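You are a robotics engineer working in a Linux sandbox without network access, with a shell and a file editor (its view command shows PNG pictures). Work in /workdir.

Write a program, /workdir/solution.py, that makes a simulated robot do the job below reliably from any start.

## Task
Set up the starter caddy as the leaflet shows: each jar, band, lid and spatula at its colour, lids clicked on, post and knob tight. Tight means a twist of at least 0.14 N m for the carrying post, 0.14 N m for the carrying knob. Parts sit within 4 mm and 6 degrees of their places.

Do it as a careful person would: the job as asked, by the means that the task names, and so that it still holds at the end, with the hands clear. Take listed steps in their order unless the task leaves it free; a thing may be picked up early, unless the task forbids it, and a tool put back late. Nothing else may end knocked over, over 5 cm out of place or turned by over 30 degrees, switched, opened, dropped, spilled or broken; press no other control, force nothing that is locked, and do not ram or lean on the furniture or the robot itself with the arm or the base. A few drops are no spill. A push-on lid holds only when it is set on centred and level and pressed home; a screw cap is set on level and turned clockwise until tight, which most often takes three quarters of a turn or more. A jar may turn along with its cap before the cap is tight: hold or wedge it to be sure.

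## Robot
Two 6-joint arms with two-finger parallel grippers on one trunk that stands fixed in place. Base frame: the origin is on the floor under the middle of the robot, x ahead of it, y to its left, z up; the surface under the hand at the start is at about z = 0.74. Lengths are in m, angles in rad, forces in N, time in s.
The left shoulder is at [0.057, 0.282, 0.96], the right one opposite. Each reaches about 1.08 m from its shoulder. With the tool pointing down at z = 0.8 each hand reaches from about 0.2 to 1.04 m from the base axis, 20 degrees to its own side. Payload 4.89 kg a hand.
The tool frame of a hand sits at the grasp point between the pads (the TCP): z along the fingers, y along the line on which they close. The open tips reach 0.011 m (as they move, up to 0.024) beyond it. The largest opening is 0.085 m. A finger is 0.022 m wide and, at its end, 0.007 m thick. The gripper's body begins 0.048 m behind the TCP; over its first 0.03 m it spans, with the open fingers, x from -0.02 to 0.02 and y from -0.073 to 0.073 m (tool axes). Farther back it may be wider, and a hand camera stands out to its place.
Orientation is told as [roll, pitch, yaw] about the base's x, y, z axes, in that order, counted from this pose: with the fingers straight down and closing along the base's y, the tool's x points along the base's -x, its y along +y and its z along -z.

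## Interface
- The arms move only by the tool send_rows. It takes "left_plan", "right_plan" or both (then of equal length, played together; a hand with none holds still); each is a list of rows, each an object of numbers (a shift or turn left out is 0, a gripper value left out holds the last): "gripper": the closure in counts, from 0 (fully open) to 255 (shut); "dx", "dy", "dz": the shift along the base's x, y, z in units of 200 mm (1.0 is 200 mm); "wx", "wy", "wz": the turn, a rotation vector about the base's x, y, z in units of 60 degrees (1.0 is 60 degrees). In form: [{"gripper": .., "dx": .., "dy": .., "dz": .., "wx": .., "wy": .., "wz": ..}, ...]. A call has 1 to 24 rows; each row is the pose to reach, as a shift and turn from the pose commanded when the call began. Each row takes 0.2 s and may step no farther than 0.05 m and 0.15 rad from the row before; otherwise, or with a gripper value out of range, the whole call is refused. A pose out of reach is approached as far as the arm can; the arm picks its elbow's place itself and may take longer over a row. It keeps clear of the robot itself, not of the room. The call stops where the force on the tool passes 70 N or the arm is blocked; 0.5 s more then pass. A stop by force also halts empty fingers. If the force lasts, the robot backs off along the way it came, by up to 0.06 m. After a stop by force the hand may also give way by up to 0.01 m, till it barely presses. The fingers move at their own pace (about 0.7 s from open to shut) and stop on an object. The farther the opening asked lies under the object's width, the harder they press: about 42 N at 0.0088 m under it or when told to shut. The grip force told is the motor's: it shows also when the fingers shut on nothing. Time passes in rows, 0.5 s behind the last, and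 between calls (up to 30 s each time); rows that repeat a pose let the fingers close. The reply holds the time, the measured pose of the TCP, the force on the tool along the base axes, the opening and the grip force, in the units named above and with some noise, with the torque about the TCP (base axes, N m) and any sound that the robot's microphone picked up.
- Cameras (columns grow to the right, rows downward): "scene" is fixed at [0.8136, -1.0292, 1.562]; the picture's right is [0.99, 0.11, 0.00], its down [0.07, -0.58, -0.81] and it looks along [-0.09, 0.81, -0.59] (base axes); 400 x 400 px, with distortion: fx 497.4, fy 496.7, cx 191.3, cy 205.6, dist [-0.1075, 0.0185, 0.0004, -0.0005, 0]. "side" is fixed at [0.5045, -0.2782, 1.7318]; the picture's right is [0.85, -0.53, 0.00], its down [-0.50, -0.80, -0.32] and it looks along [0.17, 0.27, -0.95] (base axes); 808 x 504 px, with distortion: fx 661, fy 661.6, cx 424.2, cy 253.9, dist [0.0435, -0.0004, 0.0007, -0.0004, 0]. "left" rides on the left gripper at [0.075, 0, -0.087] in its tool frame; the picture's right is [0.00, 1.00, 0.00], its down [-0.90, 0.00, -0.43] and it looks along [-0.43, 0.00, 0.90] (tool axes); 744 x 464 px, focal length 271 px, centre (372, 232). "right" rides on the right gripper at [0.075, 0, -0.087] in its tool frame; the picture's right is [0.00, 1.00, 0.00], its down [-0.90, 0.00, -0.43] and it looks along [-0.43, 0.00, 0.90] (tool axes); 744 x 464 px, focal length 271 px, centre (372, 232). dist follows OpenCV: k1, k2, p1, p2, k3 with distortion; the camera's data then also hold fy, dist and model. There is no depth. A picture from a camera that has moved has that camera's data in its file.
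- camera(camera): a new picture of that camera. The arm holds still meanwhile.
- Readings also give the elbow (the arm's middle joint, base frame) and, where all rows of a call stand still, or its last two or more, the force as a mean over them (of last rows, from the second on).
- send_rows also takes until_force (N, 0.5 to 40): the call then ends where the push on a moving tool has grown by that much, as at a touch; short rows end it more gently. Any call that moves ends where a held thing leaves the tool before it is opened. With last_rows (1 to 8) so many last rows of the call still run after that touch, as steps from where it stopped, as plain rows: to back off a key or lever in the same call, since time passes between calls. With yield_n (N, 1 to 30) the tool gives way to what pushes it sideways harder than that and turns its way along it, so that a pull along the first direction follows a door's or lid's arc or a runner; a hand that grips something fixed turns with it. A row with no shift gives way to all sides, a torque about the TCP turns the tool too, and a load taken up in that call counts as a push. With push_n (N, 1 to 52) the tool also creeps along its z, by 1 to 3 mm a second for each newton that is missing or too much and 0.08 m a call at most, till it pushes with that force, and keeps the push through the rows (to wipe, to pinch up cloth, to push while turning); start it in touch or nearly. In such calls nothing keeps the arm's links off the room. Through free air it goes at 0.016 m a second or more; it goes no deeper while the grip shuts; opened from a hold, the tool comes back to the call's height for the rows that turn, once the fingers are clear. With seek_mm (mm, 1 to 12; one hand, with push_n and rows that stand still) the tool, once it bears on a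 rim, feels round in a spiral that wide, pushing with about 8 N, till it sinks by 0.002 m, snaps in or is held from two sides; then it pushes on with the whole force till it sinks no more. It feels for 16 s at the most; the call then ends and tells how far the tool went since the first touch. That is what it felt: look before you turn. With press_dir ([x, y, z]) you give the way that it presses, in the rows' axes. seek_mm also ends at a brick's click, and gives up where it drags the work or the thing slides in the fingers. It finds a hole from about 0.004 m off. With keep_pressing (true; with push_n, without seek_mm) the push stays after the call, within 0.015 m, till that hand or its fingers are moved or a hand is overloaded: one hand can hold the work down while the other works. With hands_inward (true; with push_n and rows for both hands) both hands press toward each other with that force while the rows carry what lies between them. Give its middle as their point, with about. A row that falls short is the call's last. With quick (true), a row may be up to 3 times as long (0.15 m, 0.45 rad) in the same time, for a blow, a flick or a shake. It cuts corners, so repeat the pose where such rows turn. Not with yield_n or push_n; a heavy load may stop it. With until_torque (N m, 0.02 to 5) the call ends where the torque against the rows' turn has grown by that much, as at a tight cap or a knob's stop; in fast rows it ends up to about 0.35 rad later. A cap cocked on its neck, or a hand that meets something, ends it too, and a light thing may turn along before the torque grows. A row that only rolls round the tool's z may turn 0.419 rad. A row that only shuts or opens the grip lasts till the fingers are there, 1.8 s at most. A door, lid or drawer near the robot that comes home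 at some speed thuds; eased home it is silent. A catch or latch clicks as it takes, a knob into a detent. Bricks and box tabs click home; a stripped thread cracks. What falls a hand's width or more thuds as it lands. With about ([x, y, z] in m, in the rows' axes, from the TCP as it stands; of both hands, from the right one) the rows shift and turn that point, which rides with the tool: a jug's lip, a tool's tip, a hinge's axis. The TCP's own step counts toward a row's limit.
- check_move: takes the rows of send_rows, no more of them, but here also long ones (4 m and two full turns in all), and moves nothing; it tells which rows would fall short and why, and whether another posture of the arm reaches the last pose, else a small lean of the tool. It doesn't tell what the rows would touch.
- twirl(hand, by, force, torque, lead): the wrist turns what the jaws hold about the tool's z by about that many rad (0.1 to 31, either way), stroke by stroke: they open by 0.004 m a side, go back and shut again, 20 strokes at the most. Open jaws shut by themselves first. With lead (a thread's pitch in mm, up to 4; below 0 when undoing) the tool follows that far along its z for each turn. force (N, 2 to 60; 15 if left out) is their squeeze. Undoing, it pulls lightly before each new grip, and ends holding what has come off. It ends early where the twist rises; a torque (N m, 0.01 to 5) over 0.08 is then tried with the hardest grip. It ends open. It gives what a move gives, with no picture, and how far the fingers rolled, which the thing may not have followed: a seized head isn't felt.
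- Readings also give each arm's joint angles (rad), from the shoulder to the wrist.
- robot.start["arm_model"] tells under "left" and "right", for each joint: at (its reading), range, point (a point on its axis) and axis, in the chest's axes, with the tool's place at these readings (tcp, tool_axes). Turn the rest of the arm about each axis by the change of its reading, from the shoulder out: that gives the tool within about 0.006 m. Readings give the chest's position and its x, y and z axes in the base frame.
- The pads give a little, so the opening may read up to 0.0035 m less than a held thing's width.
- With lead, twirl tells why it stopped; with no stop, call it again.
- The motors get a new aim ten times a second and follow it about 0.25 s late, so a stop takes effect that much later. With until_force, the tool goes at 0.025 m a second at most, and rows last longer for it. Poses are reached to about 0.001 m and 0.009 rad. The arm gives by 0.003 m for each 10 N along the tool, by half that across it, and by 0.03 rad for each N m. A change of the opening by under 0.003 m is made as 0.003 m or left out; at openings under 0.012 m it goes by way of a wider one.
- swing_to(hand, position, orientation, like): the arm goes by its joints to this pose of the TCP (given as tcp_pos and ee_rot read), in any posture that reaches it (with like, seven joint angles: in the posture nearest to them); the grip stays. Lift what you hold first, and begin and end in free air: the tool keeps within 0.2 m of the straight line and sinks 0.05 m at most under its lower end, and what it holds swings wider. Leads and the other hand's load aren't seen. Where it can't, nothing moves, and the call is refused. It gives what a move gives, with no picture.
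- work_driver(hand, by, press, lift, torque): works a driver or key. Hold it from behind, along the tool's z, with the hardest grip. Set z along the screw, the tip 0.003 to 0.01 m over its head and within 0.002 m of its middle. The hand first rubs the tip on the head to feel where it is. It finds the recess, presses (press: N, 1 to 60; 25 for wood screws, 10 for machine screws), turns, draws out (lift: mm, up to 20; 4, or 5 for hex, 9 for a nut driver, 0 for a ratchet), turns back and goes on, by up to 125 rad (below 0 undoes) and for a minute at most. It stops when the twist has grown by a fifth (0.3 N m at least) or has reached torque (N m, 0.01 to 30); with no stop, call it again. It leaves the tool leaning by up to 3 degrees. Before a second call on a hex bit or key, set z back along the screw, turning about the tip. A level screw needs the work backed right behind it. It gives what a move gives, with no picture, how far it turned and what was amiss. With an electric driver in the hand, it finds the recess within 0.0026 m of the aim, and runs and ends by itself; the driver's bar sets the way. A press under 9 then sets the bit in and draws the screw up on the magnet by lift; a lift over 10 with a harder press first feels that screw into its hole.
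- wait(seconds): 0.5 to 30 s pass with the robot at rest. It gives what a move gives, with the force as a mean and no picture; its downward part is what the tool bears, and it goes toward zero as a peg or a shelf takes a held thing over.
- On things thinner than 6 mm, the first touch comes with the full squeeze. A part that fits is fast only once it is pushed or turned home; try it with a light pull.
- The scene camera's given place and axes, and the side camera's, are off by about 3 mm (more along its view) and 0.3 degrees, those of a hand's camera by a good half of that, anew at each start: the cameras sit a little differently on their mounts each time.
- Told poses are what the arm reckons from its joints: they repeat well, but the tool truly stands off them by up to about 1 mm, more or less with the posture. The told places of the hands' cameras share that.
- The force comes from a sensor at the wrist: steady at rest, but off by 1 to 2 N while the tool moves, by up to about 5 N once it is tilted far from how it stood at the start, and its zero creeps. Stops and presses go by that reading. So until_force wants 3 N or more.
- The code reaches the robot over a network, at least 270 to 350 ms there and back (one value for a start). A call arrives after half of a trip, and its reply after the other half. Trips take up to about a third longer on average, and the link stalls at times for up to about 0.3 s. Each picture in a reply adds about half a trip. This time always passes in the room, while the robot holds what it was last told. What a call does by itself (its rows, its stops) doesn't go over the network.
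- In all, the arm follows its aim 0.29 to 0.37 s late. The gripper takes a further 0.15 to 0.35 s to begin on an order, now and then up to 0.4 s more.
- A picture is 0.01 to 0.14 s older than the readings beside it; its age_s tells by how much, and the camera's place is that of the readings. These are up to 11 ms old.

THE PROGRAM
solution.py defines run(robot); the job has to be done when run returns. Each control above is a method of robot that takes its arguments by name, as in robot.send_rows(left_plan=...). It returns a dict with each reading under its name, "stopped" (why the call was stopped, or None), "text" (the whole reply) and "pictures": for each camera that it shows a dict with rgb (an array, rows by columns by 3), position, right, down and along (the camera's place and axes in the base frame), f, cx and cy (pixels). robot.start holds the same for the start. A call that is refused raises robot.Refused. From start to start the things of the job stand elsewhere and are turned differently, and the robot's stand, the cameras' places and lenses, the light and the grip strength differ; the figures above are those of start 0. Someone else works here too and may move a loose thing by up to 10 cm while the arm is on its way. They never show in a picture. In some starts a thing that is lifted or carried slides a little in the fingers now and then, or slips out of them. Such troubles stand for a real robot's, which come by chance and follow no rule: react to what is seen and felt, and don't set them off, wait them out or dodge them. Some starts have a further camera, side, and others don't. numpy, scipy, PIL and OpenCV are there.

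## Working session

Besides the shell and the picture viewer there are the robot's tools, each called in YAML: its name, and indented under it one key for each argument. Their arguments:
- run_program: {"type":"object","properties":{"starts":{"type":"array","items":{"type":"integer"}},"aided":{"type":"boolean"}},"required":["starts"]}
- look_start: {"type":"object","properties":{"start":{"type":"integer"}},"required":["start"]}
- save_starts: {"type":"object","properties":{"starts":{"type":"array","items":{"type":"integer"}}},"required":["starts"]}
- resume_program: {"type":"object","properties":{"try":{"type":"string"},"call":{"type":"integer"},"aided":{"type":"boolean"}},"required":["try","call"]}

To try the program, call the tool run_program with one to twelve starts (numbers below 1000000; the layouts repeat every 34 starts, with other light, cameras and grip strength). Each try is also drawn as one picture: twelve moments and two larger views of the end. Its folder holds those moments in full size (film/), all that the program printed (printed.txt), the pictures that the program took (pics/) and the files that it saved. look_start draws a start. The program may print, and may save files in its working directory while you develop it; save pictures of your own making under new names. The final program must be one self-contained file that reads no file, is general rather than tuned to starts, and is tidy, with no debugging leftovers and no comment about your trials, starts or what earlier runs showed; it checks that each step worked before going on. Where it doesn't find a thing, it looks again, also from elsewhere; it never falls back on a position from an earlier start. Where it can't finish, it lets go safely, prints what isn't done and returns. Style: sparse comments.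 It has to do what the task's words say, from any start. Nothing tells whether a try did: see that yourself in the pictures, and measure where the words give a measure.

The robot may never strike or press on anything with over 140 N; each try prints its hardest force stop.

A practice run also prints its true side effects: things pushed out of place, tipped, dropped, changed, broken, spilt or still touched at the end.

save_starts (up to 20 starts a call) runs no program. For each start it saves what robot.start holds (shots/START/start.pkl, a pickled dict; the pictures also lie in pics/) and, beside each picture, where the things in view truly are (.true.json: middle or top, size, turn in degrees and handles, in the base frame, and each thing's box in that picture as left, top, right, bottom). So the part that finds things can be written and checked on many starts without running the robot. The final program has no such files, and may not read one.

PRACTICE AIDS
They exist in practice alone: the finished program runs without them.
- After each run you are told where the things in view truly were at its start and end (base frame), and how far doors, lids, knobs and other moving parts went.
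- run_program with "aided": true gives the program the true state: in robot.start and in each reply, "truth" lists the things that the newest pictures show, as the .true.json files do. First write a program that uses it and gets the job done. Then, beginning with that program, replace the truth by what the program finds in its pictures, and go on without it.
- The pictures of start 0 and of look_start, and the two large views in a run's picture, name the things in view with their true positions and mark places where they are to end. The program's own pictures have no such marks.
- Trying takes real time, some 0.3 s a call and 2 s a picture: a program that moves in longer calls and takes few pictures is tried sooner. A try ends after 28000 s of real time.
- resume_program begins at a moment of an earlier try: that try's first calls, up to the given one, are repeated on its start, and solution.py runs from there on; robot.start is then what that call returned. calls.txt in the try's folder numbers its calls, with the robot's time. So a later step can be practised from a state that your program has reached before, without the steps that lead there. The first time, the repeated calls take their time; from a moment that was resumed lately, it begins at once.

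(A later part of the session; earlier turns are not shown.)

```bash
cd /workdir; cat src/50_arm.py src/60_grasp.py src/90_debug.py src/91_exp.py src/92_state.py
```

```text
# ---------------------------------------------------------------- moving an arm

FULL_OPENING = 0.0852
TIGHT = 0.25
VIA_HEIGHTS = (0, 0.012, 0.035, 0.06, 0.09, 0.12, 0.16, 0.2, 0.26)


def between(start, goal, yaw, shares):
    """Poses from start to goal that turn by `yaw` about the vertical and swing no more than they must."""
    swing = turn_between(np.eye(3), align(goal.R[2], start.R[2]))
    return Pose(start.p + np.outer(shares, goal.p - start.p), spin(yaw * shares) @ start.R @ turn(np.outer(shares, swing)))


def least_yaw(start, goal):
    return turn_between(start.R @ align(goal.R[2], start.R[2]), goal.R)[2]


def steps(start, goal, yaw, shift, angle):
    turning = abs(yaw) + math.acos(min(1, start.R[2] @ goal.R[2]))
    return max(1, math.ceil(length(goal.p - start.p) / shift), math.ceil(turning / angle))


class Arm:
    def __init__(self, robot, name, world):
        self.robot, self.name, self.world = robot, name, world
        self.links = Links(robot.start, name)
        self.rest = Pose((0.42, 0.44 * self.links.side, 1.1), DOWN)
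        self.other_arm = np.vstack([self.rest.p + 0.05 * Z, self.links.solve(self.rest)[3][::2]]) * (1, -1, 1)
        self.mount, self.whites = np.zeros(6), []
        self.held = self.in_hand = None
        self.held_width, self.failures = FULL_OPENING, []
        self.read(robot.start)
        self.aim, self.from_camera = self.tool, camera_pose(robot.start["pictures"][name]).inverse() @ self.tool

    @property
    def resting(self):
        return length(self.aim.p - self.rest.p) < 0.01

    def read(self, reply):
        self.reply = reply
        self.tool = Pose(reply[f"{self.name}_tcp_pos"],
                         Rotation.from_euler("xyz", reply[f"{self.name}_ee_rot"]).as_matrix() @ DOWN)
        self.opening = float(np.clip(reply[f"{self.name}_gripper_width"], 0, FULL_OPENING))
        self.world.heard += "".join(line for line in reply["text"].splitlines() if line.startswith("heard"))
        if self.held:
            self.held.pose = self.tool @ self.in_hand
            if "left the tool" in (reply["stopped"] or "") or self.opening < self.held_width - min(0.005, self.held_width / 2):
                part, self.held, self.aim = self.held, None, self.tool
                raise Lost(part, "slipped out of the fingers")

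    def ask(self, control, **arguments):
        try:
            return control(**arguments)
        except self.robot.Refused as refusal:
            raise Trouble(f"the robot refused: {refusal}")

    def picture(self):
        picture = self.ask(self.robot.camera, camera=self.name)["pictures"][self.name]
        self.tool = camera_pose(picture) @ self.from_camera
        if self.held:
            self.held.pose = self.tool @ self.in_hand
        return View(picture, self)

    def twirl(self, angle):
        """Screws on what is between the fingers. True if it has come tight."""
        self.read(self.ask(self.robot.twirl, hand=self.name, by=angle, force=20, torque=TIGHT, lead=PITCH / MM))
        self.aim = self.tool
        dbg('  twirl', round(self.reply['time']), mm(self.tool.p), said(self.reply))  #DBG
        return "rose to the torque" in (self.reply["stopped"] or "")

    def send(self, poses, opening=None, **options):
        """Plays rows through these poses. True if it ran to their end."""
        rows = []
        for pose in poses:
            values = [*(pose.p - self.aim.p) / 0.2, *turn_between(self.aim.R, pose.R) / (60 * DEG)]
            rows.append(dict(zip(("dx", "dy", "dz", "wx", "wy", "wz"), map(float, values))))
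            if opening is not None:
                rows[-1]["gripper"] = int(np.clip(round(255 * (1 - opening / FULL_OPENING)), 0, 255))
        self.read(self.ask(self.robot.send_rows, **{f"{self.name}_plan": rows}, **options))
        miss, twist = self.tool.p - poses[-1].p, turn_between(poses[-1].R, self.tool.R)
        arrived = not self.reply["stopped"] and length(miss) < 0.004 and length(twist) < 0.04
        self.aim = Pose(poses[-1].p + 0.2 * miss, turn(0.2 * twist) @ poses[-1].R) if arrived else self.tool
        return arrived

    def grip(self, opening):
        self.send([self.aim], opening)

    def move(self, goal, yaw=None, opening=None, pause=2, again=True):
        """Goes straight to a pose through free air and stays for `pause` rows."""
        yaw = least_yaw(self.aim, goal) if yaw is None else yaw
        count = steps(self.aim, goal, yaw, *((0.025, 0.11) if self.held else (0.04, 0.14)))
        shares = np.arange(1, count + 1) / count
        if count > 1:
            shares = np.concatenate([[0.4], np.arange(1, count), [count - 0.35, count]]) / count
        shares = np.concatenate([shares, np.ones(pause)])
        poses = between(self.aim, goal, yaw, shares)
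        for rows in np.array_split(np.arange(len(shares)), math.ceil(len(shares) / 24)):
            if not self.send([poses[k] for k in rows], opening):
                if self.reply["stopped"] or not again:
                    raise Trouble(f"the {self.name} arm fell short: {self.reply['stopped'] or 'out of reach'}")
                left = yaw * (1 - shares[rows[-1]])
                return self.move(goal, left + wrap(least_yaw(self.aim, goal) - left), opening, pause, False)

    def shift(self, by, pause=1):
        self.move(self.aim.shifted(by), pause=pause)

    def feel(self, by, force=4, step=0.002):
        """Moves by a shift till something is touched. True if it was."""
        count = math.ceil(length(by) / step)
        for rows in np.array_split(np.arange(1, count + 1), math.ceil(count / 24)):
            if not self.send([self.aim.shifted(by * (k - rows[0] + 1) / count) for k in rows], until_force=force):
                return True
        return False

    def settle(self, point, goal, axes=(1, 1, 0)):
        """Brings a point that rides with the tool onto the goal, as nearly as the joints' steps allow."""
        for enough in (0.3, 0.35, 0.4, 0.5, 0.6, 0.7):
            miss = (goal - self.tool.apply(point)) * axes
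            if length(miss) < enough * MM:
                break
            self.shift(miss * (1 if length(miss) > 1.5 * MM else 0.75))

    def clearance(self, tools, opening, skip=(), load=None):
        """The least gap to the room at each tool pose; -1 where the arm cannot stand so."""
        spare, roll, bend, links = self.links.solve(tools)
        gap = np.full(len(spare), -1.0)
        able = (spare > 0.008) & (spare < 0.55) & (np.abs(roll) < 2.85) & (bend < 62 * DEG)
        able &= (tools.p[:, 0] > 0.25) & (self.links.side * tools.p[:, 1] > 0.08 - 0.7 * tools.p[:, 0])
        if able.any():
            hand = hand_spheres(opening)
            hand[PADS:, 3] += 0.003
            hand = np.vstack([hand, np.zeros((0, 4)) if load is None else load])
            points = np.concatenate([tools[able].apply(hand[:, :3]), links[able]], 1)
            radii = np.concatenate([hand[:, 3], Links.RADII + 0.01])
            room = self.world.distance(points, skip, radii + 0.03)
            room = np.minimum(room, 4 * (points[..., 2] - TABLE - radii) + radii)
            room = np.minimum(room, length(points[..., None, :] - self.other_arm).min(-1) - 0.09)
            gap[able] = (room - radii).min(1)
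        return gap

    def load(self):
        if self.held:
            spheres = self.held.spheres()
            return np.column_stack([self.in_hand.apply(spheres[:, :3]), spheres[:, 3]])

    def route(self, start, goal, opening, margin=0.018):
        """The shortest clear way, as legs of (pose, yaw), by way of a point near each end."""
        skip, load = (self.held,), self.load()
        _, rolls, _, _ = self.links.solve(Pose.stack([start, goal]))
        yaw = least_yaw(start, goal)
        wanted = wrap(heading(goal.p - self.links.shoulder) - heading(start.p - self.links.shoulder)) - (rolls[1] - rolls[0])
        yaw += 2 * math.pi * round((wanted - yaw) / (2 * math.pi))
        ends = np.minimum(self.clearance(Pose.stack([start, goal]), opening, skip, load) - 0.003, 0.006)

        def blocked(first, last, turning):
            count = steps(first, last, turning, 0.012, 0.1)
            poses = between(first, last, turning, np.arange(1, count + 1) / count)
            needed = np.minimum(*(gap + 0.25 * length((poses.p - end.p)[:, :2]) for gap, end in zip(ends, (start, goal))))
            lack = np.clip(needed, -0.02, margin) - self.clearance(poses, opening, skip, load)
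            return poses.p[lack.argmax()] if lack.max() > 0 else None

        aside = np.vstack([np.zeros(3), 0.045 * radial(math.pi * spaced(8)), 0.12 * radial(math.pi * spaced(12)),
                           0.22 * radial(math.pi * spaced(8))])
        offsets = np.array([side + up * Z for side in aside for up in VIA_HEIGHTS])
        vias = [end.shifted(offsets) for end in (start, goal)]
        vias = [via[(self.clearance(via, opening, skip, load) >= margin) | (length(offsets) == 0)] for via in vias]
        first, last = vias[0].p, vias[1].p
        cost = (length(first - start.p)[:, None] + length(first[:, None] - last) + length(last - goal.p)
                + 0.4 * length((first - start.p)[:, None, :2]) + 0.4 * length((last - goal.p)[:, :2])
                + (2.0 if self.held else 0.3) * np.maximum(first[:, None, 2], last[:, 2]))
        leaves = functools.cache(lambda k: blocked(start, vias[0][k], 0) is None)
        arrives = functools.cache(lambda k: blocked(vias[1][k], goal, 0) is None)
        for _ in range(500):
            a, b = np.unravel_index(cost.argmin(), cost.shape)
            if not np.isfinite(cost[a, b]):
                break
            if not leaves(a):
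                cost[a] = np.inf
            elif not arrives(b):
                cost[:, b] = np.inf
            elif (spot := blocked(vias[0][a], vias[1][b], yaw)) is None:
                return [(vias[0][a], 0), (vias[1][b], yaw), (goal, 0)]
            else:
                line, offset = last - first[:, None], spot - first[:, None]
                nearest = line * np.clip(dot(offset, line) / (dot(line, line) + 1e-9), 0, 1)[..., None]
                cost += 0.3 * ramp(length(nearest - offset), 0.02, 0)
                cost[a, b] = np.inf
        return None

    def travel(self, goal, opening=None):
        widest = max(self.opening, opening or 0)
        legs = self.route(self.aim, goal, widest) or self.route(self.aim, goal, widest, 0.008)
        if not legs:
            raise Trouble(f"no clear way for the {self.name} arm")
        for pose, yaw in legs:
            if length(pose.p - self.aim.p) > 0.002 or abs(yaw) > 0.005 or length(turn_between(self.aim.R, pose.R)) > 0.012:
                self.move(pose, yaw + wrap(least_yaw(self.aim, pose) - yaw), opening, 2 * (length(pose.p - goal.p) < 0.002))
        if opening is not None and abs(self.opening - opening) > 0.002:
            self.grip(opening)


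# ---------------------------------------------------------------- choosing a grasp

ALL_ROUND = np.arange(0, 360, 10) * DEG
STEEPEST = 55 * DEG


class Hold:
    """Where the pads go: the width and height there, how far the tips reach past it, and the way flat faces look."""

    def __init__(self, width, height, past, facing=None, cost=0.0):
        self.width, self.height, self.past, self.facing, self.cost = width, height, past, facing, cost


HOLDS = {"post": [Hold(0.022, 0.106, 0.016), Hold(0.022, 0.06, 0.008, cost=2)],
         "knob": [Hold(0.034, 0.012, 0.008)],
         "jar": [Hold(0.048, 0.064, 0.011), Hold(0.0525, 0.025, 0.008, cost=3)],
         "band": [Hold(0.058, 0.007, 0.0045)],
         "lid": [Hold(0.055, 0.008, 0.005)],
         "spatula": [Hold(0.006, 0.117, 0.012, 0.0), Hold(0.021, 0.117, 0.012, math.pi / 2, 0.5), Hold(0.011, 0.06, 0.006, cost=4)],
         "pen": [Hold(0.014, 0.11, 0.014), Hold(0.013, 0.05, 0.006, cost=2)],
         "thermometer": [Hold(0.036, 0.105, 0.007), Hold(0.005, 0.078, 0.005, cost=2), Hold(0.005, 0.066, 0.005, cost=3)]}
FINGERTIPS = Hold(0.02, 0.02, 0.0)


def backed(part, pose, tools, width, share=1.0):
    """The tool poses drawn back along the fingers till these are clear of the part."""
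    spheres = part.spheres()
    highest = ((tools.inverse() @ pose).apply(spheres[:, :3])[..., 2] - spheres[:, 3]).min(-1)
    return tools @ Pose(np.multiply.outer(-share * np.clip(tip_reach(width) - highest + 0.03, 0.045, 0.1), Z))


def rate(arm, part, pose, tools, width, opening, lift):
    """The cost of each tool pose for taking or leaving a part at a pose: coming, going and `lift` upward."""
    lean = math.pi - tilt_of(tools)
    gap = np.where(lean < STEEPEST, 1.0, -1.0)
    for checked, wide in ((tools, width), (tools, opening), (backed(part, pose, tools, width), opening),
                          (backed(part, pose, tools, width, 0.5), opening),
                          (tools.shifted(lift * Z), width), (tools.shifted(lift / 2 * Z), width)):
        live = gap > 0.001
        if live.any():
            gap[live] = np.minimum(gap[live], arm.clearance(checked[live], wide, (part,)))
    spare, roll, bend, _ = arm.links.solve(tools.shifted(lift * Z))
    cost = (2.5 * ramp(gap, 0.011, 0.001) ** 2 + 0.6 * ramp(spare, 0.05, 0.008) + 0.05 * roll ** 2
            + 0.5 * ramp(bend, 35 * DEG, 62 * DEG) + 0.25 * (lean / (20 * DEG)) ** 2 + 0.15 * (lean > 2 * DEG))
    return np.where(gap > 0.001, cost, np.inf), roll


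class Ways:
    """The ways in which one arm can take a part at one hold, as tool poses in the part's frame with their costs."""

    def __init__(self, arm, part, hold, gap, leans):
        self.arm, self.part, self.hold = arm, part, hold
        self.opening = min(FULL_OPENING, hold.width + 2 * gap)
        up = part.pose.R[2]
        spins = ALL_ROUND + heading(up) if hold.facing is None else vec(0, math.pi) + hold.facing
        spins, leans = (a.ravel() for a in np.meshgrid(spins, leans))
        axes = pointing(spins, leans)
        possible = (up @ axes[:, :, 2].T < -math.cos(STEEPEST)) & (np.abs(up @ axes[:, :, 1].T) < 0.75)
        axes, leans = axes[possible], leans[possible]
        tools, rise, enough = self._above_floor(axes)
        hand = hand_spheres(hold.width)
        enough &= (part.distance((part.pose @ tools).apply(hand[:, :3])) - hand[:, 3]).min(1) > -0.002
        tools, leans, rise = tools[enough], leans[enough], rise[enough]
        targets = part.pose @ tools
        cost, rolls = rate(arm, part, part.pose, targets, hold.width, self.opening, arm.world.lift_for(part))
        for failed in arm.failures:
            cost += 3 * ramp(length((targets.R - failed.R).reshape(-1, 9)) + 20 * length(targets.p - failed.p), 1.3, 0.3)
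        hides = (leans < -DEG) * (2.0 if part.kind == "thermometer" else 0.4)
        cost += hold.cost + hides + 100 * rise + 4 * (tools.R[:, :, 1] @ up) ** 2 + 0.5 * (gap < 0.008) + 0.15 * arm.resting
        order = np.argsort(cost)[:np.isfinite(cost).sum()]
        self.tools, self.leans, self.rolls, self.costs = tools[order], leans[order], rolls[order], cost[order]
< truncated lines 275-433 >
...put(th, p); world.seated.pop(th, None)
    measure()
    for direction, lean in ((0, 0), (0, 2), (90, 2), (180, 2), (270, 2), (45, 2), (225, 2), (0, 3.5), (90, 3.5), (270, 3.5), (315, 3.5), (0, 0)):
        job.plan = plan = plan_to_carry(job.arms, world, th)
        arm = job.use(plan.arm); arm.travel(plan.approach, plan.opening)
        job.take(plan)
        for offsets in PROBES:
            job.bring_over(plan)
            if any(job.probe(plan, o) for o in offsets): break
        if lean:
            arm.shift(0.001 * Z)
            way = world.base.pose.R @ radial(np.array(direction * DEG))
            pivot = Pose(plan.goal.p + 0.004 * Z)
            arm.move(pivot @ Pose(np.zeros(3), turn(np.cross(Z, way) * lean * DEG)) @ pivot.inverse() @ arm.aim)
        l = world.goal(th).inverse() @ th.pose
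        dbg('CASE', direction, lean, arm.name, 'lean', round(plan.lean / DEG), 'closing', round(heading(world.base.pose.R.T @ arm.tool.R[:, 1]) / DEG), 'held at', mm(l.p), round(tilt_of(l) / DEG, 1), round(heading(l.R[:, 2]) / DEG), arm.reply[arm.name + '_wrist_force'])
        job.release(plan, world.goal(th))
        measure()
_run = experiment


STATE = {'parts': {'base': [[0.7039489771383389, 0.09828517137254808, 0.74], [[0.7194551871407485, 0.6945388640646903, 0.0], [-0.6945388640646899, 0.719455187140749, 0.0], [0.0, 0.0, 0.9999999999999992]]], 'rack': [[0.9080281644980561, -0.08125425803045455, 0.74], [[0.7072200977771852, 0.7069934464335778, 0.0], [-0.7069934464335778, 0.7072200977771852, 0.0], [0.0, 0.0, 0.9999999999999997]]], 'post': [[0.7039489771383389, 0.09828517137254808, 0.7677499999999999], [[0.8223851991360824, 0.5689310891856013, 9.628781366845118e-13], [-0.5689310891855982, 0.8223851991360787, -2.6995469415654747e-13], [-9.454250491958202e-13, -3.1745909862070473e-13, 0.9999999999999991]]], 'knob': [[0.7039489771383389, 0.09828517137254808, 0.8932999999999998], [[0.9842972564163861, 0.176518868711488, 9.011301161886419e-13], [-0.17651886871148195, 0.9842972564163874, 4.335535798336657e-13], [-8.137074288693615e-13, -5.821231764316454e-13, 1.000000000000002]]], 'blue jar': [[0.7107511042046593, 0.03334111030940215, 0.75], [[0.7657015608468869, 0.643196019667922, -9.979667294661908e-13], [-0.6431960196679156, 0.7657015608468828, 6.37566754064846e-14], [8.047847294012473e-13, 5.94634362674493e-13, 1.0000000000000056]]], 'green jar': [[0.6388055854905846, 0.10279499671587113, 0.75], [[0.9999711758006654, 0.007592599544581571, -9.479753269533603e-13], [-0.007592599544575014, 0.9999711758006641, 3.1835145249113013e-13], [9.520005880702961e-13, -3.0936402319844885e-13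, 1.0000000000000044]]], 'yellow jar': [[0.7690923687860934, 0.09377534602922505, 0.75], [[0.6423274049388102, 0.7664303653069764, 9.406688083681107e-13], [-0.7664303653069732, 0.6423274049388065, -3.3932693728537806e-13], [-8.638072901042259e-13, -5.007608995675301e-13, 1.0000000000000016]]], 'red jar': [[0.6971468500720184, 0.163229232435694, 0.75], [[0.9848285994400018, -0.17352991017418903, 3.5376630450940237e-13], [0.17352991017418418, 0.9848285994399982, 9.353341712365304e-13], [-5.099012806998315e-13, -8.561322509311545e-13, 1.000000000000007]]], 'blue band': [[0.7107511042046593, 0.03334111030940215, 0.7899999999999999], [[-0.3388928491220713, 0.940824976716673, -9.906078508039244e-13], [-0.9408249767166775, -0.33889284912207424, 1.3673627719057596e-13], [-2.0459054102822033e-13, 9.782947239123485e-13, 1.0000000000000058]]], 'green band': [[0.6388055854905845, 0.10279499671587117, 0.7899999999999999], [[0.9999686707184124, 0.007915654215822786, -8.34199556297059e-13], [-0.007915654215814421, 0.9999686707184086, 5.514627549230063e-13], [8.356713485642614e-13, -5.420241893243225e-13, 1.0000000000000049]]], 'yellow band': [[0.7690923687860932, 0.09377534602922503, 0.7899999999999998], [[0.34166457238430836, -0.9398219618509922, 9.517813006171851e-13], [0.9398219618509973, 0.34166457238430825, -3.067907296265137e-13], [-3.7618782163469896e-14, 1.0020563930567742e-12, 1.0000000000000016]]], 'red band': [[0.6971468500720185, 0.16322923243569393, 0.7899999999999998], [[0.34021656376933157, -0.9403471113035811, -9.606569662630449e-13], [0.9403471113035856, 0.34021656376933446, 2.7774093240477096e-13], [6.738406242917148e-14, -9.969326215113359e-13, 1.0000000000000038]]], 'blue lid': [[0.7107511042046594, 0.03334111030940211, 0.8162999999999998], [[0.7605555878612696, 0.6492728222966153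, 3.2222924790099335e-13], [-0.6492728222966109, 0.7605555878612644, -9.466633888869746e-13], [-8.628014830856822e-13, 5.138874272123239e-13, 1.0000000000000018]]], 'green lid': [[0.6388055854905845, 0.10279499671587104, 0.8162999999999998], [[0.34262561744760134, -0.9394720252719883, 9.024868697131031e-13], [0.9394720252719934, 0.3426256174476036, 4.307243796718582e-13], [-7.113710954874183e-13, 7.019718535048569e-13, 1.0000000000000027]]], 'yellow lid': [[0.7690923687860933, 0.09377534602922512, 0.8162999999999998], [[0.6459057363914734, 0.7634171727807825, 3.529506209116959e-13], [-0.7634171727807756, 0.6459057363914714, 9.356473730244908e-13], [4.834775487890701e-13, -8.732354066026481e-13, 1.000000000000002]]], 'red lid': [[0.6971468500720186, 0.163229232435694, 0.8162999999999998], [[0.642369631258877, 0.7663949744331185, -7.363479595214923e-13], [-0.7663949744331118, 0.642369631258879, 6.766030446696371e-13], [9.891880233799698e-13, 1.303521584061239e-13, 0.9999999999999999]]], 'blue spatula': [[0.748882229123119, -0.003469449486026399, 0.746], [[0.7167308485054027, 0.6973499055716011, -1.8487588692679722e-13], [-0.6973499055715969, 0.7167308485054064, -9.827660566362774e-13], [-5.555490162823415e-13, 8.351787694175727e-13, 0.999999999999993]]], 'green spatula': [[0.600674460572125, 0.13960555651129963, 0.746], [[0.716533591608074, 0.6975525873346284, -9.975924503557517e-13], [-0.6975525873346242, 0.7165335916080773, -6.934692134322382e-14], [6.654071277320308e-13, 7.405217949025093e-13, 0.9999999999999946]]], 'yellow spatula': [[0.807223493704553, 0.0569647862337966, 0.746], [[0.7184991653754026, 0.6955278206907676, -1.9047283639327648e-13], [-0.6955278206907625, 0.7184991653754041, -9.817041910399002e-13], [-5.468623399618835e-13, 8.406097146776089e-13, 0.9999999999999915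]]], 'red spatula': [[0.6590157251535588, 0.20003979223112253, 0.746], [[0.7164118867487549, 0.6976775820714681, -8.450732544384985e-13], [-0.6976775820714645, 0.7164118867487579, 5.346642082113714e-13], [9.778785520491813e-13, 2.0512309843879712e-13, 0.9999999999999956]]], 'pen': [[0.7470103867103498, 0.14289139297527456, 0.746], [[0.9053918945962359, 0.4245768684224769, 4.5244464837863325e-13], [-0.42457686842247233, 0.9053918945962364, 8.917984409109545e-13], [-3.1992009565905806e-14, -9.99545570598514e-13, 0.9999999999999951]]], 'thermometer': [[0.6608875675663282, 0.05367894976982165, 0.746], [[-0.46781952332459537, -0.8838240173226487, 9.681347299097028e-13], [0.8838240173226523, -0.467819523324596, -2.504364061499512e-13], [6.764609982406945e-13, 7.390172141426013e-13, 0.9999999999999993]]]}, 'scenery': [[[0.9219658728451824, 0.33584823038544387, 0.8712028486733424], [[0.7194444202712694, 0.3472750085092999, -0.6014979589370217], [-0.6945500170185998, 0.35972221013563466, -0.6230571445658875], [0.0, 0.8660254037844386, 0.4999999999999999]]], [[1.3369835220907436, -0.055989710838778795, 0.8712028486733424], [[0.7317663270221054, 0.34077780247419903, -0.5902444679769838], [-0.6815556049483981, 0.3658831635110527, -0.6337282288351744], [0.0, 0.8660254037844386, 0.4999999999999999]]]], 'seated': ['post', 'knob', 'blue jar', 'green jar', 'yellow jar', 'red jar', 'blue band', 'green band', 'yellow band', 'red band', 'blue lid', 'green lid', 'yellow lid', 'red lid', 'blue spatula', 'green spatula', 'yellow spatula', 'red spatula', 'pen', 'thermometer'], 'boxes': [[[1.5659390198887466, 0.5768675135718366, 0.74], [[0.7072200977771852, 0.7069934464335778, 0.0], [-0.7069934464335778, 0.7072200977771852, 0.0], [0.0, 0.0, 0.9999999999999997]], [[[1.5, 0.5], 0, 1.5]]], [[0.9756409768308751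, -0.23993021297303377, 0.74], [[0.7072200977771852, 0.7069934464335778, 0.0], [-0.7069934464335778, 0.7072200977771852, 0.0], [0.0, 0.0, 0.9999999999999997]], [[[0.1, 0.13558299084486733], 0, 0.07]]], [[1.0360939208746764, -0.08037146182476529, 0.74], [[1.0, 0.0, 0.0], [0.0, 1.0, 0.0], [0.0, 0.0, 1.0]], [[0.026, 0, 0.04]]]], 'homes': {'base': [[0.7025247228624854, 0.09659709488064473, 0.74], [[0.7155610323143377, 0.6985502194067649, 0.0], [-0.6985502194067649, 0.7155610323143377, 0.0], [0.0, 0.0, 1.0]]], 'rack': [[0.9080281644980561, -0.08125425803045455, 0.74], [[0.7072200977771852, 0.7069934464335778, 0.0], [-0.7069934464335778, 0.7072200977771852, 0.0], [0.0, 0.0, 0.9999999999999997]]], 'post': [[0.9993720143026499, 0.009312751600581867, 0.746], [[0.7072200977771849, 0.7069934464335774, 0.0], [-0.7069934464335774, 0.7072200977771849, 0.0], [0.0, 0.0, 0.999999999999999]]], 'knob': [[0.8475071501069918, 0.17633091840364123, 0.74], [[1.0, 0.0, 0.0], [0.0, 1.0, 0.0], [0.0, 0.0, 1.0]]], 'blue jar': [[0.6260653147646147, 0.29135708161630486, 0.74], [[1.0, 0.0, 0.0], [0.0, 1.0, 0.0], [0.0, 0.0, 1.0]]], 'green jar': [[0.5141851002663332, 0.21958299129029613, 0.74], [[1.0, 0.0, 0.0], [0.0, 1.0, 0.0], [0.0, 0.0, 1.0]]], 'yellow jar': [[0.7693833103721159, 0.297495357562788, 0.74], [[1.0, 0.0, 0.0], [0.0, 1.0, 0.0], [0.0, 0.0, 1.0]]], 'red jar': [[0.5136390138681545, 0.06660003212176263, 0.74], [[1.0, 0.0, 0.0], [0.0, 1.0, 0.0], [0.0, 0.0, 1.0]]], 'blue band': [[0.8677815779018992, 0.004707351232879009, 0.74], [[1.0, 0.0, 0.0], [0.0, 1.0, 0.0], [0.0, 0.0, 1.0]]], 'green band': [[0.9425098351539298, 0.06979349902941176, 0.74], [[1.0, 0.0, 0.0], [0.0, 1.0, 0.0], [0.0, 0.0, 1.0]]], 'yellow band': [[0.6027326845773261, -0.05299230317936057, 0.74], [[1.0, 0.0, 0.0], [0.0, 1.0, 0.0],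 [0.0, 0.0, 1.0]]], 'red band': [[0.788901300504909, -0.06741483616199878, 0.74], [[1.0, 0.0, 0.0], [0.0, 1.0, 0.0], [0.0, 0.0, 1.0]]], 'blue lid': [[0.45350304278670966, 0.3003327256988954, 0.74], [[1.0, 0.0, 0.0], [0.0, 1.0, 0.0], [0.0, 0.0, 1.0]]], 'green lid': [[0.41607453467013383, 0.1829288957439542, 0.74], [[1.0, 0.0, 0.0], [0.0, 1.0, 0.0], [0.0, 0.0, 1.0]]], 'yellow lid': [[0.5364371587645574, 0.37808207796438525, 0.74], [[1.0, 0.0, 0.0], [0.0, 1.0, 0.0], [0.0, 0.0, 1.0]]], 'red lid': [[0.6437913135594965, 0.4739212951803097, 0.74], [[1.0, 0.0, 0.0], [0.0, 1.0, 0.0], [0.0, 0.0, 1.0]]], 'blue spatula': [[0.9048282630031523, -0.0838472637247179, 0.746], [[0.7072200977771849, 0.7069934464335774, 0.0], [-0.7069934464335774, 0.7072200977771849, 0.0], [0.0, 0.0, 0.999999999999999]]], 'green spatula': [[0.8162628675541227, -0.17313410344184246, 0.746], [[0.7072200977771849, 0.7069934464335774, 0.0], [-0.7069934464335774, 0.7072200977771849, 0.0], [0.0, 0.0, 0.999999999999999]]], 'yellow spatula': [[0.9651629339557949, -0.02460950503228947, 0.746], [[0.7072200977771849, 0.7069934464335774, 0.0], [-0.7069934464335774, 0.7072200977771849, 0.0], [0.0, 0.0, 0.999999999999999]]], 'red spatula': [[0.875558484333861, -0.11387056348235525, 0.746], [[0.7072200977771849, 0.7069934464335774, 0.0], [-0.7069934464335774, 0.7072200977771849, 0.0], [0.0, 0.0, 0.999999999999999]]], 'pen': [[0.8458939504772874, -0.14353011679465918, 0.746], [[0.7072200977771849, 0.7069934464335774, 0.0], [-0.7069934464335774, 0.7072200977771849, 0.0], [0.0, 0.0, 0.999999999999999]]], 'thermometer': [[0.8098480221298434, -0.2370562394344656, 0.7421436519590486], [[-0.12566744946820527, -0.5563703948133337, -0.8213766955054249], [0.08205687215664505, -0.8309325532228431, 0.550288798474433], [-0.9886730308226397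, 0.0017537872796689735, 0.15007518900255823]]]}, 'mounts': {'left': [-0.0010926147777971817, -0.00016188912801673528, 0.0014966504130532827, 0.00012797063151440724, -0.0019036961556600988, -0.0007147531245413492], 'right': [-0.00035296812158486983, -0.00026990389626489953, 0.001310175752442664, -0.001591219648149506, 0.004053444914543814, 0.0023244605672231838]}, 'whites': {'left': [218.85971069335938, 217.3629150390625, 213.61837768554688], 'right': [224.10430908203125, 218.1844940185547, 211.72100830078125]}, 'held': None, 'in_hand': None, 'arm': 'right'}
START = {'chest position': [0.0001, 0.0, 0.96], 'arm_model': {'left': {'at': [-0.15568, 0.31521, 0.0, 1.5043, 1.81985, 1.57045, -0.15568], 'range': [[-2.96706, 2.96706], [-1.65806, 1.95477], [0.0, 0.0], [0.03491, 2.86234], [-1.15192, 4.76475], [-2.96706, 2.96706], [-3.05433, 3.05433]], 'point': [[0.06, 0.42, 0.0], [0.0814, 0.2837, 0.0], [0.0814, 0.2837, 0.0], [0.1913, 0.4335, 0.4041], [0.5666, 0.4924, 0.3075], [0.5863, 0.3669, 0.3075], [0.6851, 0.3824, 0.2076]], 'axis': [[0.0, 0.0, -1.0], [-0.155, 0.9879, 0.0], [0.0, 0.0, 0.0], [-0.155, 0.9879, 0.0], [0.155, -0.9879, 0.0], [0.9879, 0.155, 0.0002], [-0.0003, 0.0002, 1.0]], 'slides': [False, False, False, False, False, False, False], 'tcp': [0.6851, 0.3824, 0.0655], 'tool_axes': [[-1.0, 0.0001, -0.0003], [0.0001, 1.0, -0.0002], [0.0003, -0.0002, -1.0]]}, 'right': {'at': [0.2323, 0.24382, 0.0, 1.62595, 1.87117, 1.57097, 0.23161], 'range': [[-2.96706, 2.96706], [-1.65806, 1.95477], [0.0, 0.0], [0.03491, 2.86234], [-1.15192, 4.76475], [-2.96706, 2.96706], [-3.05433, 3.05433]], 'point': [[0.06, -0.42, 0.0], [0.0282, -0.2857, 0.0], [0.0282, -0.2857, 0.0], [0.1582, -0.3896, 0.4124], [0.5228, -0.3033, 0.2969], [0.4935, -0.1797, 0.2969], [0.591, -0.1567, 0.1971]], 'axis': [[0.0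, 0.0, 1.0], [-0.2303, 0.9731, 0.0], [0.0, 0.0, 0.0], [-0.2303, 0.9731, 0.0], [0.2303, -0.9731, 0.0], [-0.9731, -0.2303, -0.0014], [0.0014, 0.0002, -1.0]], 'slides': [False, False, False, False, False, False, False], 'tcp': [0.5912, -0.1566, 0.055], 'tool_axes': [[-1.0, -0.0008, -0.0014], [-0.0008, 1.0, 0.0002], [0.0014, 0.0002, -1.0]]}}}
def restore(robot):
    class Robot:
        def __getattr__(self, n): return getattr(robot, n)
    fake = Robot(); fake.start = dict(START, **robot.wait(seconds=0.5)); fake.start['pictures'] = {n: robot.camera(camera=n)['pictures'][n] for n in ('left', 'right')}
    job = Job(fake); W = job.world; W.named = {p.name: p for p in [W.base, W.rack] + W.parts}
    for n, q in STATE['homes'].items():
        if n not in ('base', 'rack'): W.homes[W.named[n]] = Pose(*q)
    for n, q in STATE['parts'].items(): W.named[n].pose = Pose(*q)
    for n in STATE['seated']: W.put(W.named[n], W.named[n].pose); job.fast.add(W.named[n])
    for q in STATE['scenery']: W.scenery.append(make_leaflet()); W.scenery[-1].pose = Pose(*q)
    for p, R, so in STATE['boxes']: W.scenery.append(Part('box', None, so, [])); W.scenery[-1].pose = Pose(p, R)
    for arm in job.arms:
        arm.mount = np.array(STATE['mounts'][arm.name]); arm.whites = [np.array(STATE['whites'].get(arm.name, (190, 190, 190)))] * 5
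        if STATE['held'] and arm.name == STATE['arm']: arm.held, arm.in_hand, arm.held_width = W.named[STATE['held']], Pose(*STATE['in_hand']), arm.opening
    return job
```

```bash
cd /workdir; sed -n 70,170p src/60_grasp.py; cat src/90_debug.py; sed -n 1,14p src/91_exp.py | cut -c1-300; cat build.py dev/runlog.py; cut -c1-260 dev/resume.py
```

```text
        hides = (leans < -DEG) * (2.0 if part.kind == "thermometer" else 0.4)
        cost += hold.cost + hides + 100 * rise + 4 * (tools.R[:, :, 1] @ up) ** 2 + 0.5 * (gap < 0.008) + 0.15 * arm.resting
        order = np.argsort(cost)[:np.isfinite(cost).sum()]
        self.tools, self.leans, self.rolls, self.costs = tools[order], leans[order], rolls[order], cost[order]

    def _above_floor(self, axes):
        """Tool poses at the hold, raised where a pad's corner would meet the floor, and whether they still hold."""
        hold, pose = self.hold, self.part.pose
        centre, up = pose.apply(hold.height * Z), pose.R[2] @ axes
        across = (hold.width / 2 + 0.004) * axes[:, :, 1] @ pose.R.T
        free = centre[2] - np.maximum(self.arm.world.floor(centre + across), self.arm.world.floor(centre - across))
        corner = -up[:, 2] * hold.past + np.abs(up[:, 0]) * 0.011
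        steep = length(up[:, ::2])
        rise = np.maximum(0, corner + np.abs(up[:, 1]) * (self.opening / 2 + 0.007) + 0.002 - free) / steep
        shift = rise[:, None] * unit(up * (1, 0, 1)) - (tip_reach(hold.width) - hold.past) * Z
        return Pose(hold.height * Z, axes) @ Pose(shift), rise, corner / steep - rise > 0.003 - 0.18 * hold.width

    def plan(self, goal=None, depth=0.0, spins=ALL_ROUND):
        """The cheapest of them that also allows leaving the part at a goal, turned about its axis by one of `spins`."""
        if goal is None or not len(self.costs):
            return Plan(self, 0, self.costs[0]) if len(self.costs) else None
        rows = np.unique(self.leans, return_index=True)[1] if len(spins) > 2 else np.arange(len(self.costs))
        rows, spins = (a.ravel() for a in np.meshgrid(rows, spins))
        poses = goal @ Pose(np.zeros(3), spin(spins))
        cost, rolls = rate(self.arm, self.part, poses, poses @ self.tools[rows], self.hold.width, self.hold.width + 0.01, depth + HOVER)
        cost += self.costs[rows] + 0.08 * np.abs(rolls - self.rolls[rows])
        return Plan(self, rows[cost.argmin()], cost.min(), goal, depth) if np.isfinite(cost.min()) else None


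class Plan:
    """One way to take a part, and where to leave it."""

    def __init__(self, ways, row, cost, goal=None, depth=0.0):
        self.arm, self.part, self.hold, self.opening = ways.arm, ways.part, ways.hold, ways.opening
        self.tool, self.lean, self.cost, self.goal, self.depth = ways.tools[row], ways.leans[row], cost, goal, depth
        self.halfway, self.origin = False, None

    @property
    def target(self):
        return self.part.pose @ self.tool

    @property
    def approach(self):
        return backed(self.part, self.part.pose, self.target, self.hold.width)


def cheapest(plans):
    return min(filter(None, plans), key=lambda plan: plan.cost, default=None)


def ways_to_take(arms, part):
    holds = [hold for hold in HOLDS[part.kind] if hold.cost < 1 or not upright(part.pose)]
    leans = np.arange(-180, 180, 7.5 if upright(part.pose) else 3.75) * DEG
    return [Ways(arm, part, hold, gap, leans) for arm in arms for hold in holds for gap in (0.009, 0.005)]


def spins_in_seat(part):
    return vec(0, math.pi) if part.kind == "spatula" else ALL_ROUND


def plan_to_seat(world, ways):
    return cheapest(way.plan(world.goal(way.part), world.seats[way.part].depth, spins_in_seat(way.part)) for way in ways)


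def plan_to_carry(arms, world, part, aside=False):
    """The best way to bring a part to its seat, or else to a place where it can be taken better."""
    ways, now = ways_to_take(arms, part), part.pose
    best = None if aside else plan_to_seat(world, ways)
    if best and (best.cost < 6 or upright(now)):
        return best
    halfway = [cheapest(way.plan(pose, depth) for way in ways) for pose, depth in world.resting_places(part)]
    for plan in sorted(filter(None, halfway), key=lambda plan: plan.cost)[:16]:
        if best and plan.cost + 5.5 > best.cost:
            break
        part.pose = plan.goal
        then = plan_to_seat(world, ways_to_take(arms, part))
        part.pose = now
        if then or aside or plan.goal.R[2, 2] > now.R[2, 2] + 0.6:
            plan.halfway, plan.cost = True, plan.cost + 2 + (then.cost if then else 12)
            best = cheapest([best, plan])
    return best


def plan_looks(arms, world, spot, count, back):
    """An arm and its tool poses that show a spot well from different sides, from about `back` away."""
    yaws, leans, backs = (a.ravel() for a in np.meshgrid(ALL_ROUND[::2], np.arange(-15, 46, 15) * DEG, back * vec(1, 1.3, 1.7)))
    tools = Pose(spot, pointing(yaws, leans)) @ Pose(np.outer(-backs, Z))
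    eyes = (tools @ arms[0].from_camera.inverse()).p
    hidden = world.hiding()(spot + 0.03 * np.vstack([np.zeros(3), radial(math.pi * spaced(6))]), eyes[:, None])
    shown, options = (1.15 - hidden.mean(1)) * np.sqrt(back / backs) * (tools.p[:, 2] > TABLE + 0.11), []
    for arm in arms:
        roll = arm.links.solve(tools)[1]
        worth, total, rows = shown * (arm.clearance(tools, FULL_OPENING) > 0.02) * (1 - 0.04 * roll ** 2), 0, []
        while len(rows) < count and worth.max() > 0:
            rows.append(worth.argmax())
            total += worth.max()
            worth = worth * ramp(length(unit(eyes - spot) - unit(eyes[rows[-1]] - spot)), 0, 0.7)
        rows.sort(key=lambda row: roll[row] * (-1 if arm.links.solve(arm.aim)[1] > 0 else 1))
        options.append((total * (0.85 if arm.resting else 1), arm, [tools[row] for row in rows]))
    return max(options, key=lambda row: row[0])[1:]


import pickle, traceback, time as _time
_LOG, _JOB = [], []
def dbg(*a):
    with open('log.txt', 'a') as f: print(*a, file=f)
def mm(v): return np.round(np.asarray(v) * 1e3, 1).tolist()
def said(r): return [l for l in r['text'].split('\n') if not l.startswith(('time', 'left_', 'right_', 'chest', 'left joints', 'right joints'))]
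def _state(world):
    return dict(parts={p.name: (p.pose.p, p.pose.R) for p in [world.base, world.rack] + world.parts if p.pose},
                scenery=[(q.pose.p, q.pose.R) for q in world.scenery if q.kind == 'leaflet'], seated=[p.name for p in world.seated],
                boxes=[(q.pose.p, q.pose.R, q.solids) for q in world.scenery if q.kind != 'leaflet'])
def dump(world): pickle.dump(_state(world), open('world.pkl', 'wb'))
_picture = Arm.picture
def _pic(self):
    class Spy:
        def camera(_, camera):
            Spy.r = robot.camera(camera=camera); return Spy.r
    robot, self.robot = self.robot, Spy()
    try: v = _picture(self)
    finally: self.robot = robot
    r = Spy.r
    _LOG.append(dict(tag='', arm=self.name, tool=(self.tool.p, self.tool.R), opening=self.opening, mount=self.mount.copy(), time=self.reply['time'],
                     cam={k: x for k, x in r['pictures'][self.name].items() if k != 'rgb'}, truth=r.get('truth'), world=_state(self.world),
                     held=self.held and self.held.name, in_hand=self.held and (self.in_hand.p, self.in_hand.R)))
    v.entry = _LOG[-1]; v.index = len(_LOG) - 1
    return v
Arm.picture = _pic
def note(tag, view, part=None): view.entry['tag'] = tag + (' ' + part.name if part else '')
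_NAMES = {'jar': 'starter jar', 'band': 'level band', 'spatula': 'jar spatula', 'lid': 'jar lid', 'pen': 'marker pen', 'thermometer': 'long thermometer', 'post': 'post', 'knob': 'knob'}
def off(part, pose, views):
    if not pose: return ''
    c = pose.apply(part.height / 2 * Z)
    T = [t for v in views for t in v.entry['truth'] or [] if _NAMES[part.kind] in t['name'] and length(np.array(t['centre']) - c) < 0.03]
    if not T: return ''
    t = min(T, key=lambda t: length(np.array(t['centre']) - c))
    return f"TRUE-est {mm(np.array(t['centre']) - c)} tilt {t['tilt']}"
_read = Arm.read
def _rd(self, reply):
    s = [l for l in said(reply) if l.strip()] if 'text' in reply and reply is not self.robot.start else []
    if any('heard' in l or 'left the tool' in l or 'reach' in l or 'blocked' in l for l in s): dbg('    !', round(reply['time']), self.name, [l[:110] for l in s])
    _read(self, reply)
Arm.read = _rd
_run = run
def run(robot):
    t = _time.process_time()
    try: _run(robot)
    except Exception: dbg(traceback.format_exc()); print(traceback.format_exc()[-300:])
    finally: pickle.dump(_LOG, open('log.pkl', 'wb')); dbg('cpu', round(_time.process_time() - t))


def experiment(robot):
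    job = restore(robot); world = job.world; th = world.thermometer
    def measure():
        views = job.look_at(world.goal(th).p + 0.07 * Z, 2, 0.12)
        job.measure_base(views)
        starts = [world.goal(th) @ Pose(0.011 * Z, turn(radial(np.array(a * DEG)) * 4 * DEG)) @ Pose(-0.011 * Z) for a in range(0, 360, 45)]
        p, q = max((world.refine(th, s, views, vec(.001, .001, .0003, .03, .03, 0)) for s in starts), key=lambda r: r[1])
        l = world.goal(th).inverse() @ p
        T = views[-1].entry['truth']; t = [t for t in T if 'thermo' in t['name']]; b = [t for t in T if 'base' in t['name']]
        tr = t and b and (mm(spin(-b[0]['yaw'] * DEG) @ (np.array(t[0]['centre']) - b[0]['centre']) - (0, -0.062, 0.041)), t[0]['tilt'], t[0]['foot_top_z'])
        dbg('RESULT q', round(q, 2), 'tilt', round(tilt_of(l) / DEG, 1), 'dir', round(heading(l.R[:, 2]) / DEG), 'mid', mm(l.apply(0.055 * Z)), 'true', tr)
        world.put(th, p); world.seated.pop(th, None)
import glob,sys
parts=sorted(glob.glob('/workdir/src/[1-8]*.py'))
text=''.join(open(p).read() for p in parts)
clean=''.join(l for l in text.splitlines(True) if '#DBG' not in l)
open('/workdir/dev/sol.py','w').write(text+'\ndef dbg(*a): pass\ndef note(*a): pass\ndef dump(*a): pass\ndef off(*a): pass\ndef mm(v): return np.round(np.asarray(v)*1e3,1).tolist()\n')
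if sys.argv[1:]==['final']: open('/workdir/solution.py','w').write(clean)
elif len(sys.argv)>1: open('/workdir/solution.py','w').write(text+''.join(open(f'/workdir/src/{n}').read() for n in sys.argv[1:]))
import sys,glob,pickle;sys.path.insert(0,'/workdir/dev')
from PIL import Image
from sol import *
from show import *
from data import FakeArm
class Run:
    def __init__(s,name):
        s.d=glob.glob(f'/workdir/runs/{name}')[0]
        s.L=pickle.load(open(s.d+'/log.pkl','rb'))
        s.F=[f for f in sorted(glob.glob(s.d+'/pics/*.png'),key=lambda f:int(f.split('/')[-1].split('_')[0])) if not f.split('/')[-1].startswith('000')]
        s.F=s.F[-len(s.L):]
        s.arms={n:FakeArm(n) for n in ('left','right')}
        s.mounts={n:[x for x in s.L if x['arm']==n][-1]['mount'] for n in s.arms if any(x['arm']==n for x in s.L)}
        for k in range(min(6,len(s.L))): s.view(k)
    def recalibrate(s):
        W=s.world(14)
        for n,a in s.arms.items():
            V=[s.view(k) for k in s.find('calib') if s.L[k]['arm']==n]
            calibrate(a,W.base.outlines,W.base.pose,V); s.mounts[n]=a.mount
        return s
    def find(s,text): return [k for k,e in enumerate(s.L) if text in e['tag']]
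    def rgb(s,k): return np.array(Image.open(s.F[k]).convert('RGB'))
    def view(s,k):
        e=s.L[k]; a=s.arms[e['arm']]; a.tool=Pose(*e['tool']); a.opening=e['opening']
        a.mount=s.mounts[e['arm']]
        v=View(dict(e['cam'],rgb=s.rgb(k)),a); v.tag=e['tag']; v.e=e
        return v
    def world(s,k):
        D=s.L[k]['world']; W=World()
        for p in [W.base,W.rack]+W.parts:
            if p.name in D['parts']: p.pose=Pose(*D['parts'][p.name])
            if p.name in D['seated'] and p.pose: W.seated[p]=W.base.pose.inverse()@p.pose
        for q in D['scenery']: W.scenery.append(make_leaflet()); W.scenery[-1].pose=Pose(*q)
        for p,R,sol_ in D.get('boxes',()): W.scenery.append(Part('box',None,sol_,[])); W.scenery[-1].pose=Pose(p,R)
        W.named={p.name:p for p in [W.base,W.rack]+W.parts}
        return W
    def sheet(s,ks,out='/tmp/a.png',cols=3,box=(122,30,622,380),scale=1):
        ims=[]
        for k in ks:
            im=Image.fromarray(s.rgb(k)).crop(box); im=im.resize((int(im.width*scale),int(im.height*scale)),Image.LANCZOS)
            ImageDraw.Draw(im).text((3,3),f"{k} {s.L[k]['tag']}",fill=(255,0,255)); ims.append(im)
        mont(ims,out,cols)
if __name__=='__main__':
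    r=Run(sys.argv[1]); r.sheet([k for t in sys.argv[2:] for k in ([int(t)] if t.isdigit() else r.find(t))])
"""python dev/resume.py RUN k : writes src/92_state.py with the world at picture k and prints the call number"""
import sys,pickle,glob,numpy as np
sys.path.insert(0,'/workdir/dev')
from runlog import *
r=Run(sys.argv[1]); k=int(sys.argv[2]); e=r.L[k]; D=dict(e['world'])
if 'boxes' not in D:
    W=r.world(k); W.fence_off([r.view(j) for j in range(14)]); D['boxes']=[(q.pose.p,q.pose.R,q.solids) for q in W.scenery if q.kind!='leaflet']
def plain(x):
    if isinstance(x,dict): return {a:plain(b) for a,b in x.items()}
    if isinstance(x,(list,tuple)): return [plain(a) for a in x]
    if isinstance(x,(np.ndarray,np.generic)): return x.tolist()
    return x
homes=pickle.load(open(r.d+'/world.pkl','rb'))['parts']
S=plain(dict(D,homes=homes,mounts=r.mounts,whites={n:np.median(a.whites,0) for n,a in r.arms.items() if a.whites},held=e['held'],in_hand=e['in_hand'],arm=e['arm']))
open('/workdir/src/92_state.py','w').write(f'''

STATE = {S!r}
START = {plain({k:v for k,v in pickle.load(open('/workdir/shots/%d/start.pkl'%(int(r.d.split('start')[1])%34),'rb')).items() if k in ('arm_model','chest position')})!r}
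def restore(robot):
    class Robot:
        def __getattr__(self, n): return getattr(robot, n)
    fake = Robot(); fake.start = dict(START, **robot.wait(seconds=0.5)); fake.start['pictures'] = {{n: robot.camera(camera=n)['pictures'][n] for n in ('left', 'right')}}
    job = Job(fake); W = job.world; W.named = {{p.name: p for p in [W.base, W.rack] + W.parts}}
    for n, q in STATE['homes'].items():
        if n not in ('base', 'rack'): W.homes[W.named[n]] = Pose(*q)
    for n, q in STATE['parts'].items(): W.named[n].pose = Pose(*q)
    for n in STATE['seated']: W.put(W.named[n], W.named[n].pose); job.fast.add(W.named[n])
    for q in STATE['scenery']: W.scenery.append(make_leaflet()); W.scenery[-1].pose = Pose(*q)
    for p, R, so in STATE['boxes']: W.scenery.append(Part('box', None, so, [])); W.scenery[-1].pose = Pose(p, R)
    for arm in job.arms:
        arm.mount = np.array(STATE['mounts'][arm.name]); arm.whites = [np.array(STATE['whites'].get(arm.name, (190, 190, 190)))] * 5
        if STATE['held'] and arm.name == STATE['arm']: arm.held, arm.in_hand, arm.held_width = W.named[STATE['held']], Pose(*STATE['in_hand']), arm.opening
    return job
''')
calls=[l.split()[0] for l in open(r.d+'/calls.txt') if 'camera' in l]
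print('call',calls[k+len(calls)-len(r.L)],e['tag'])
```

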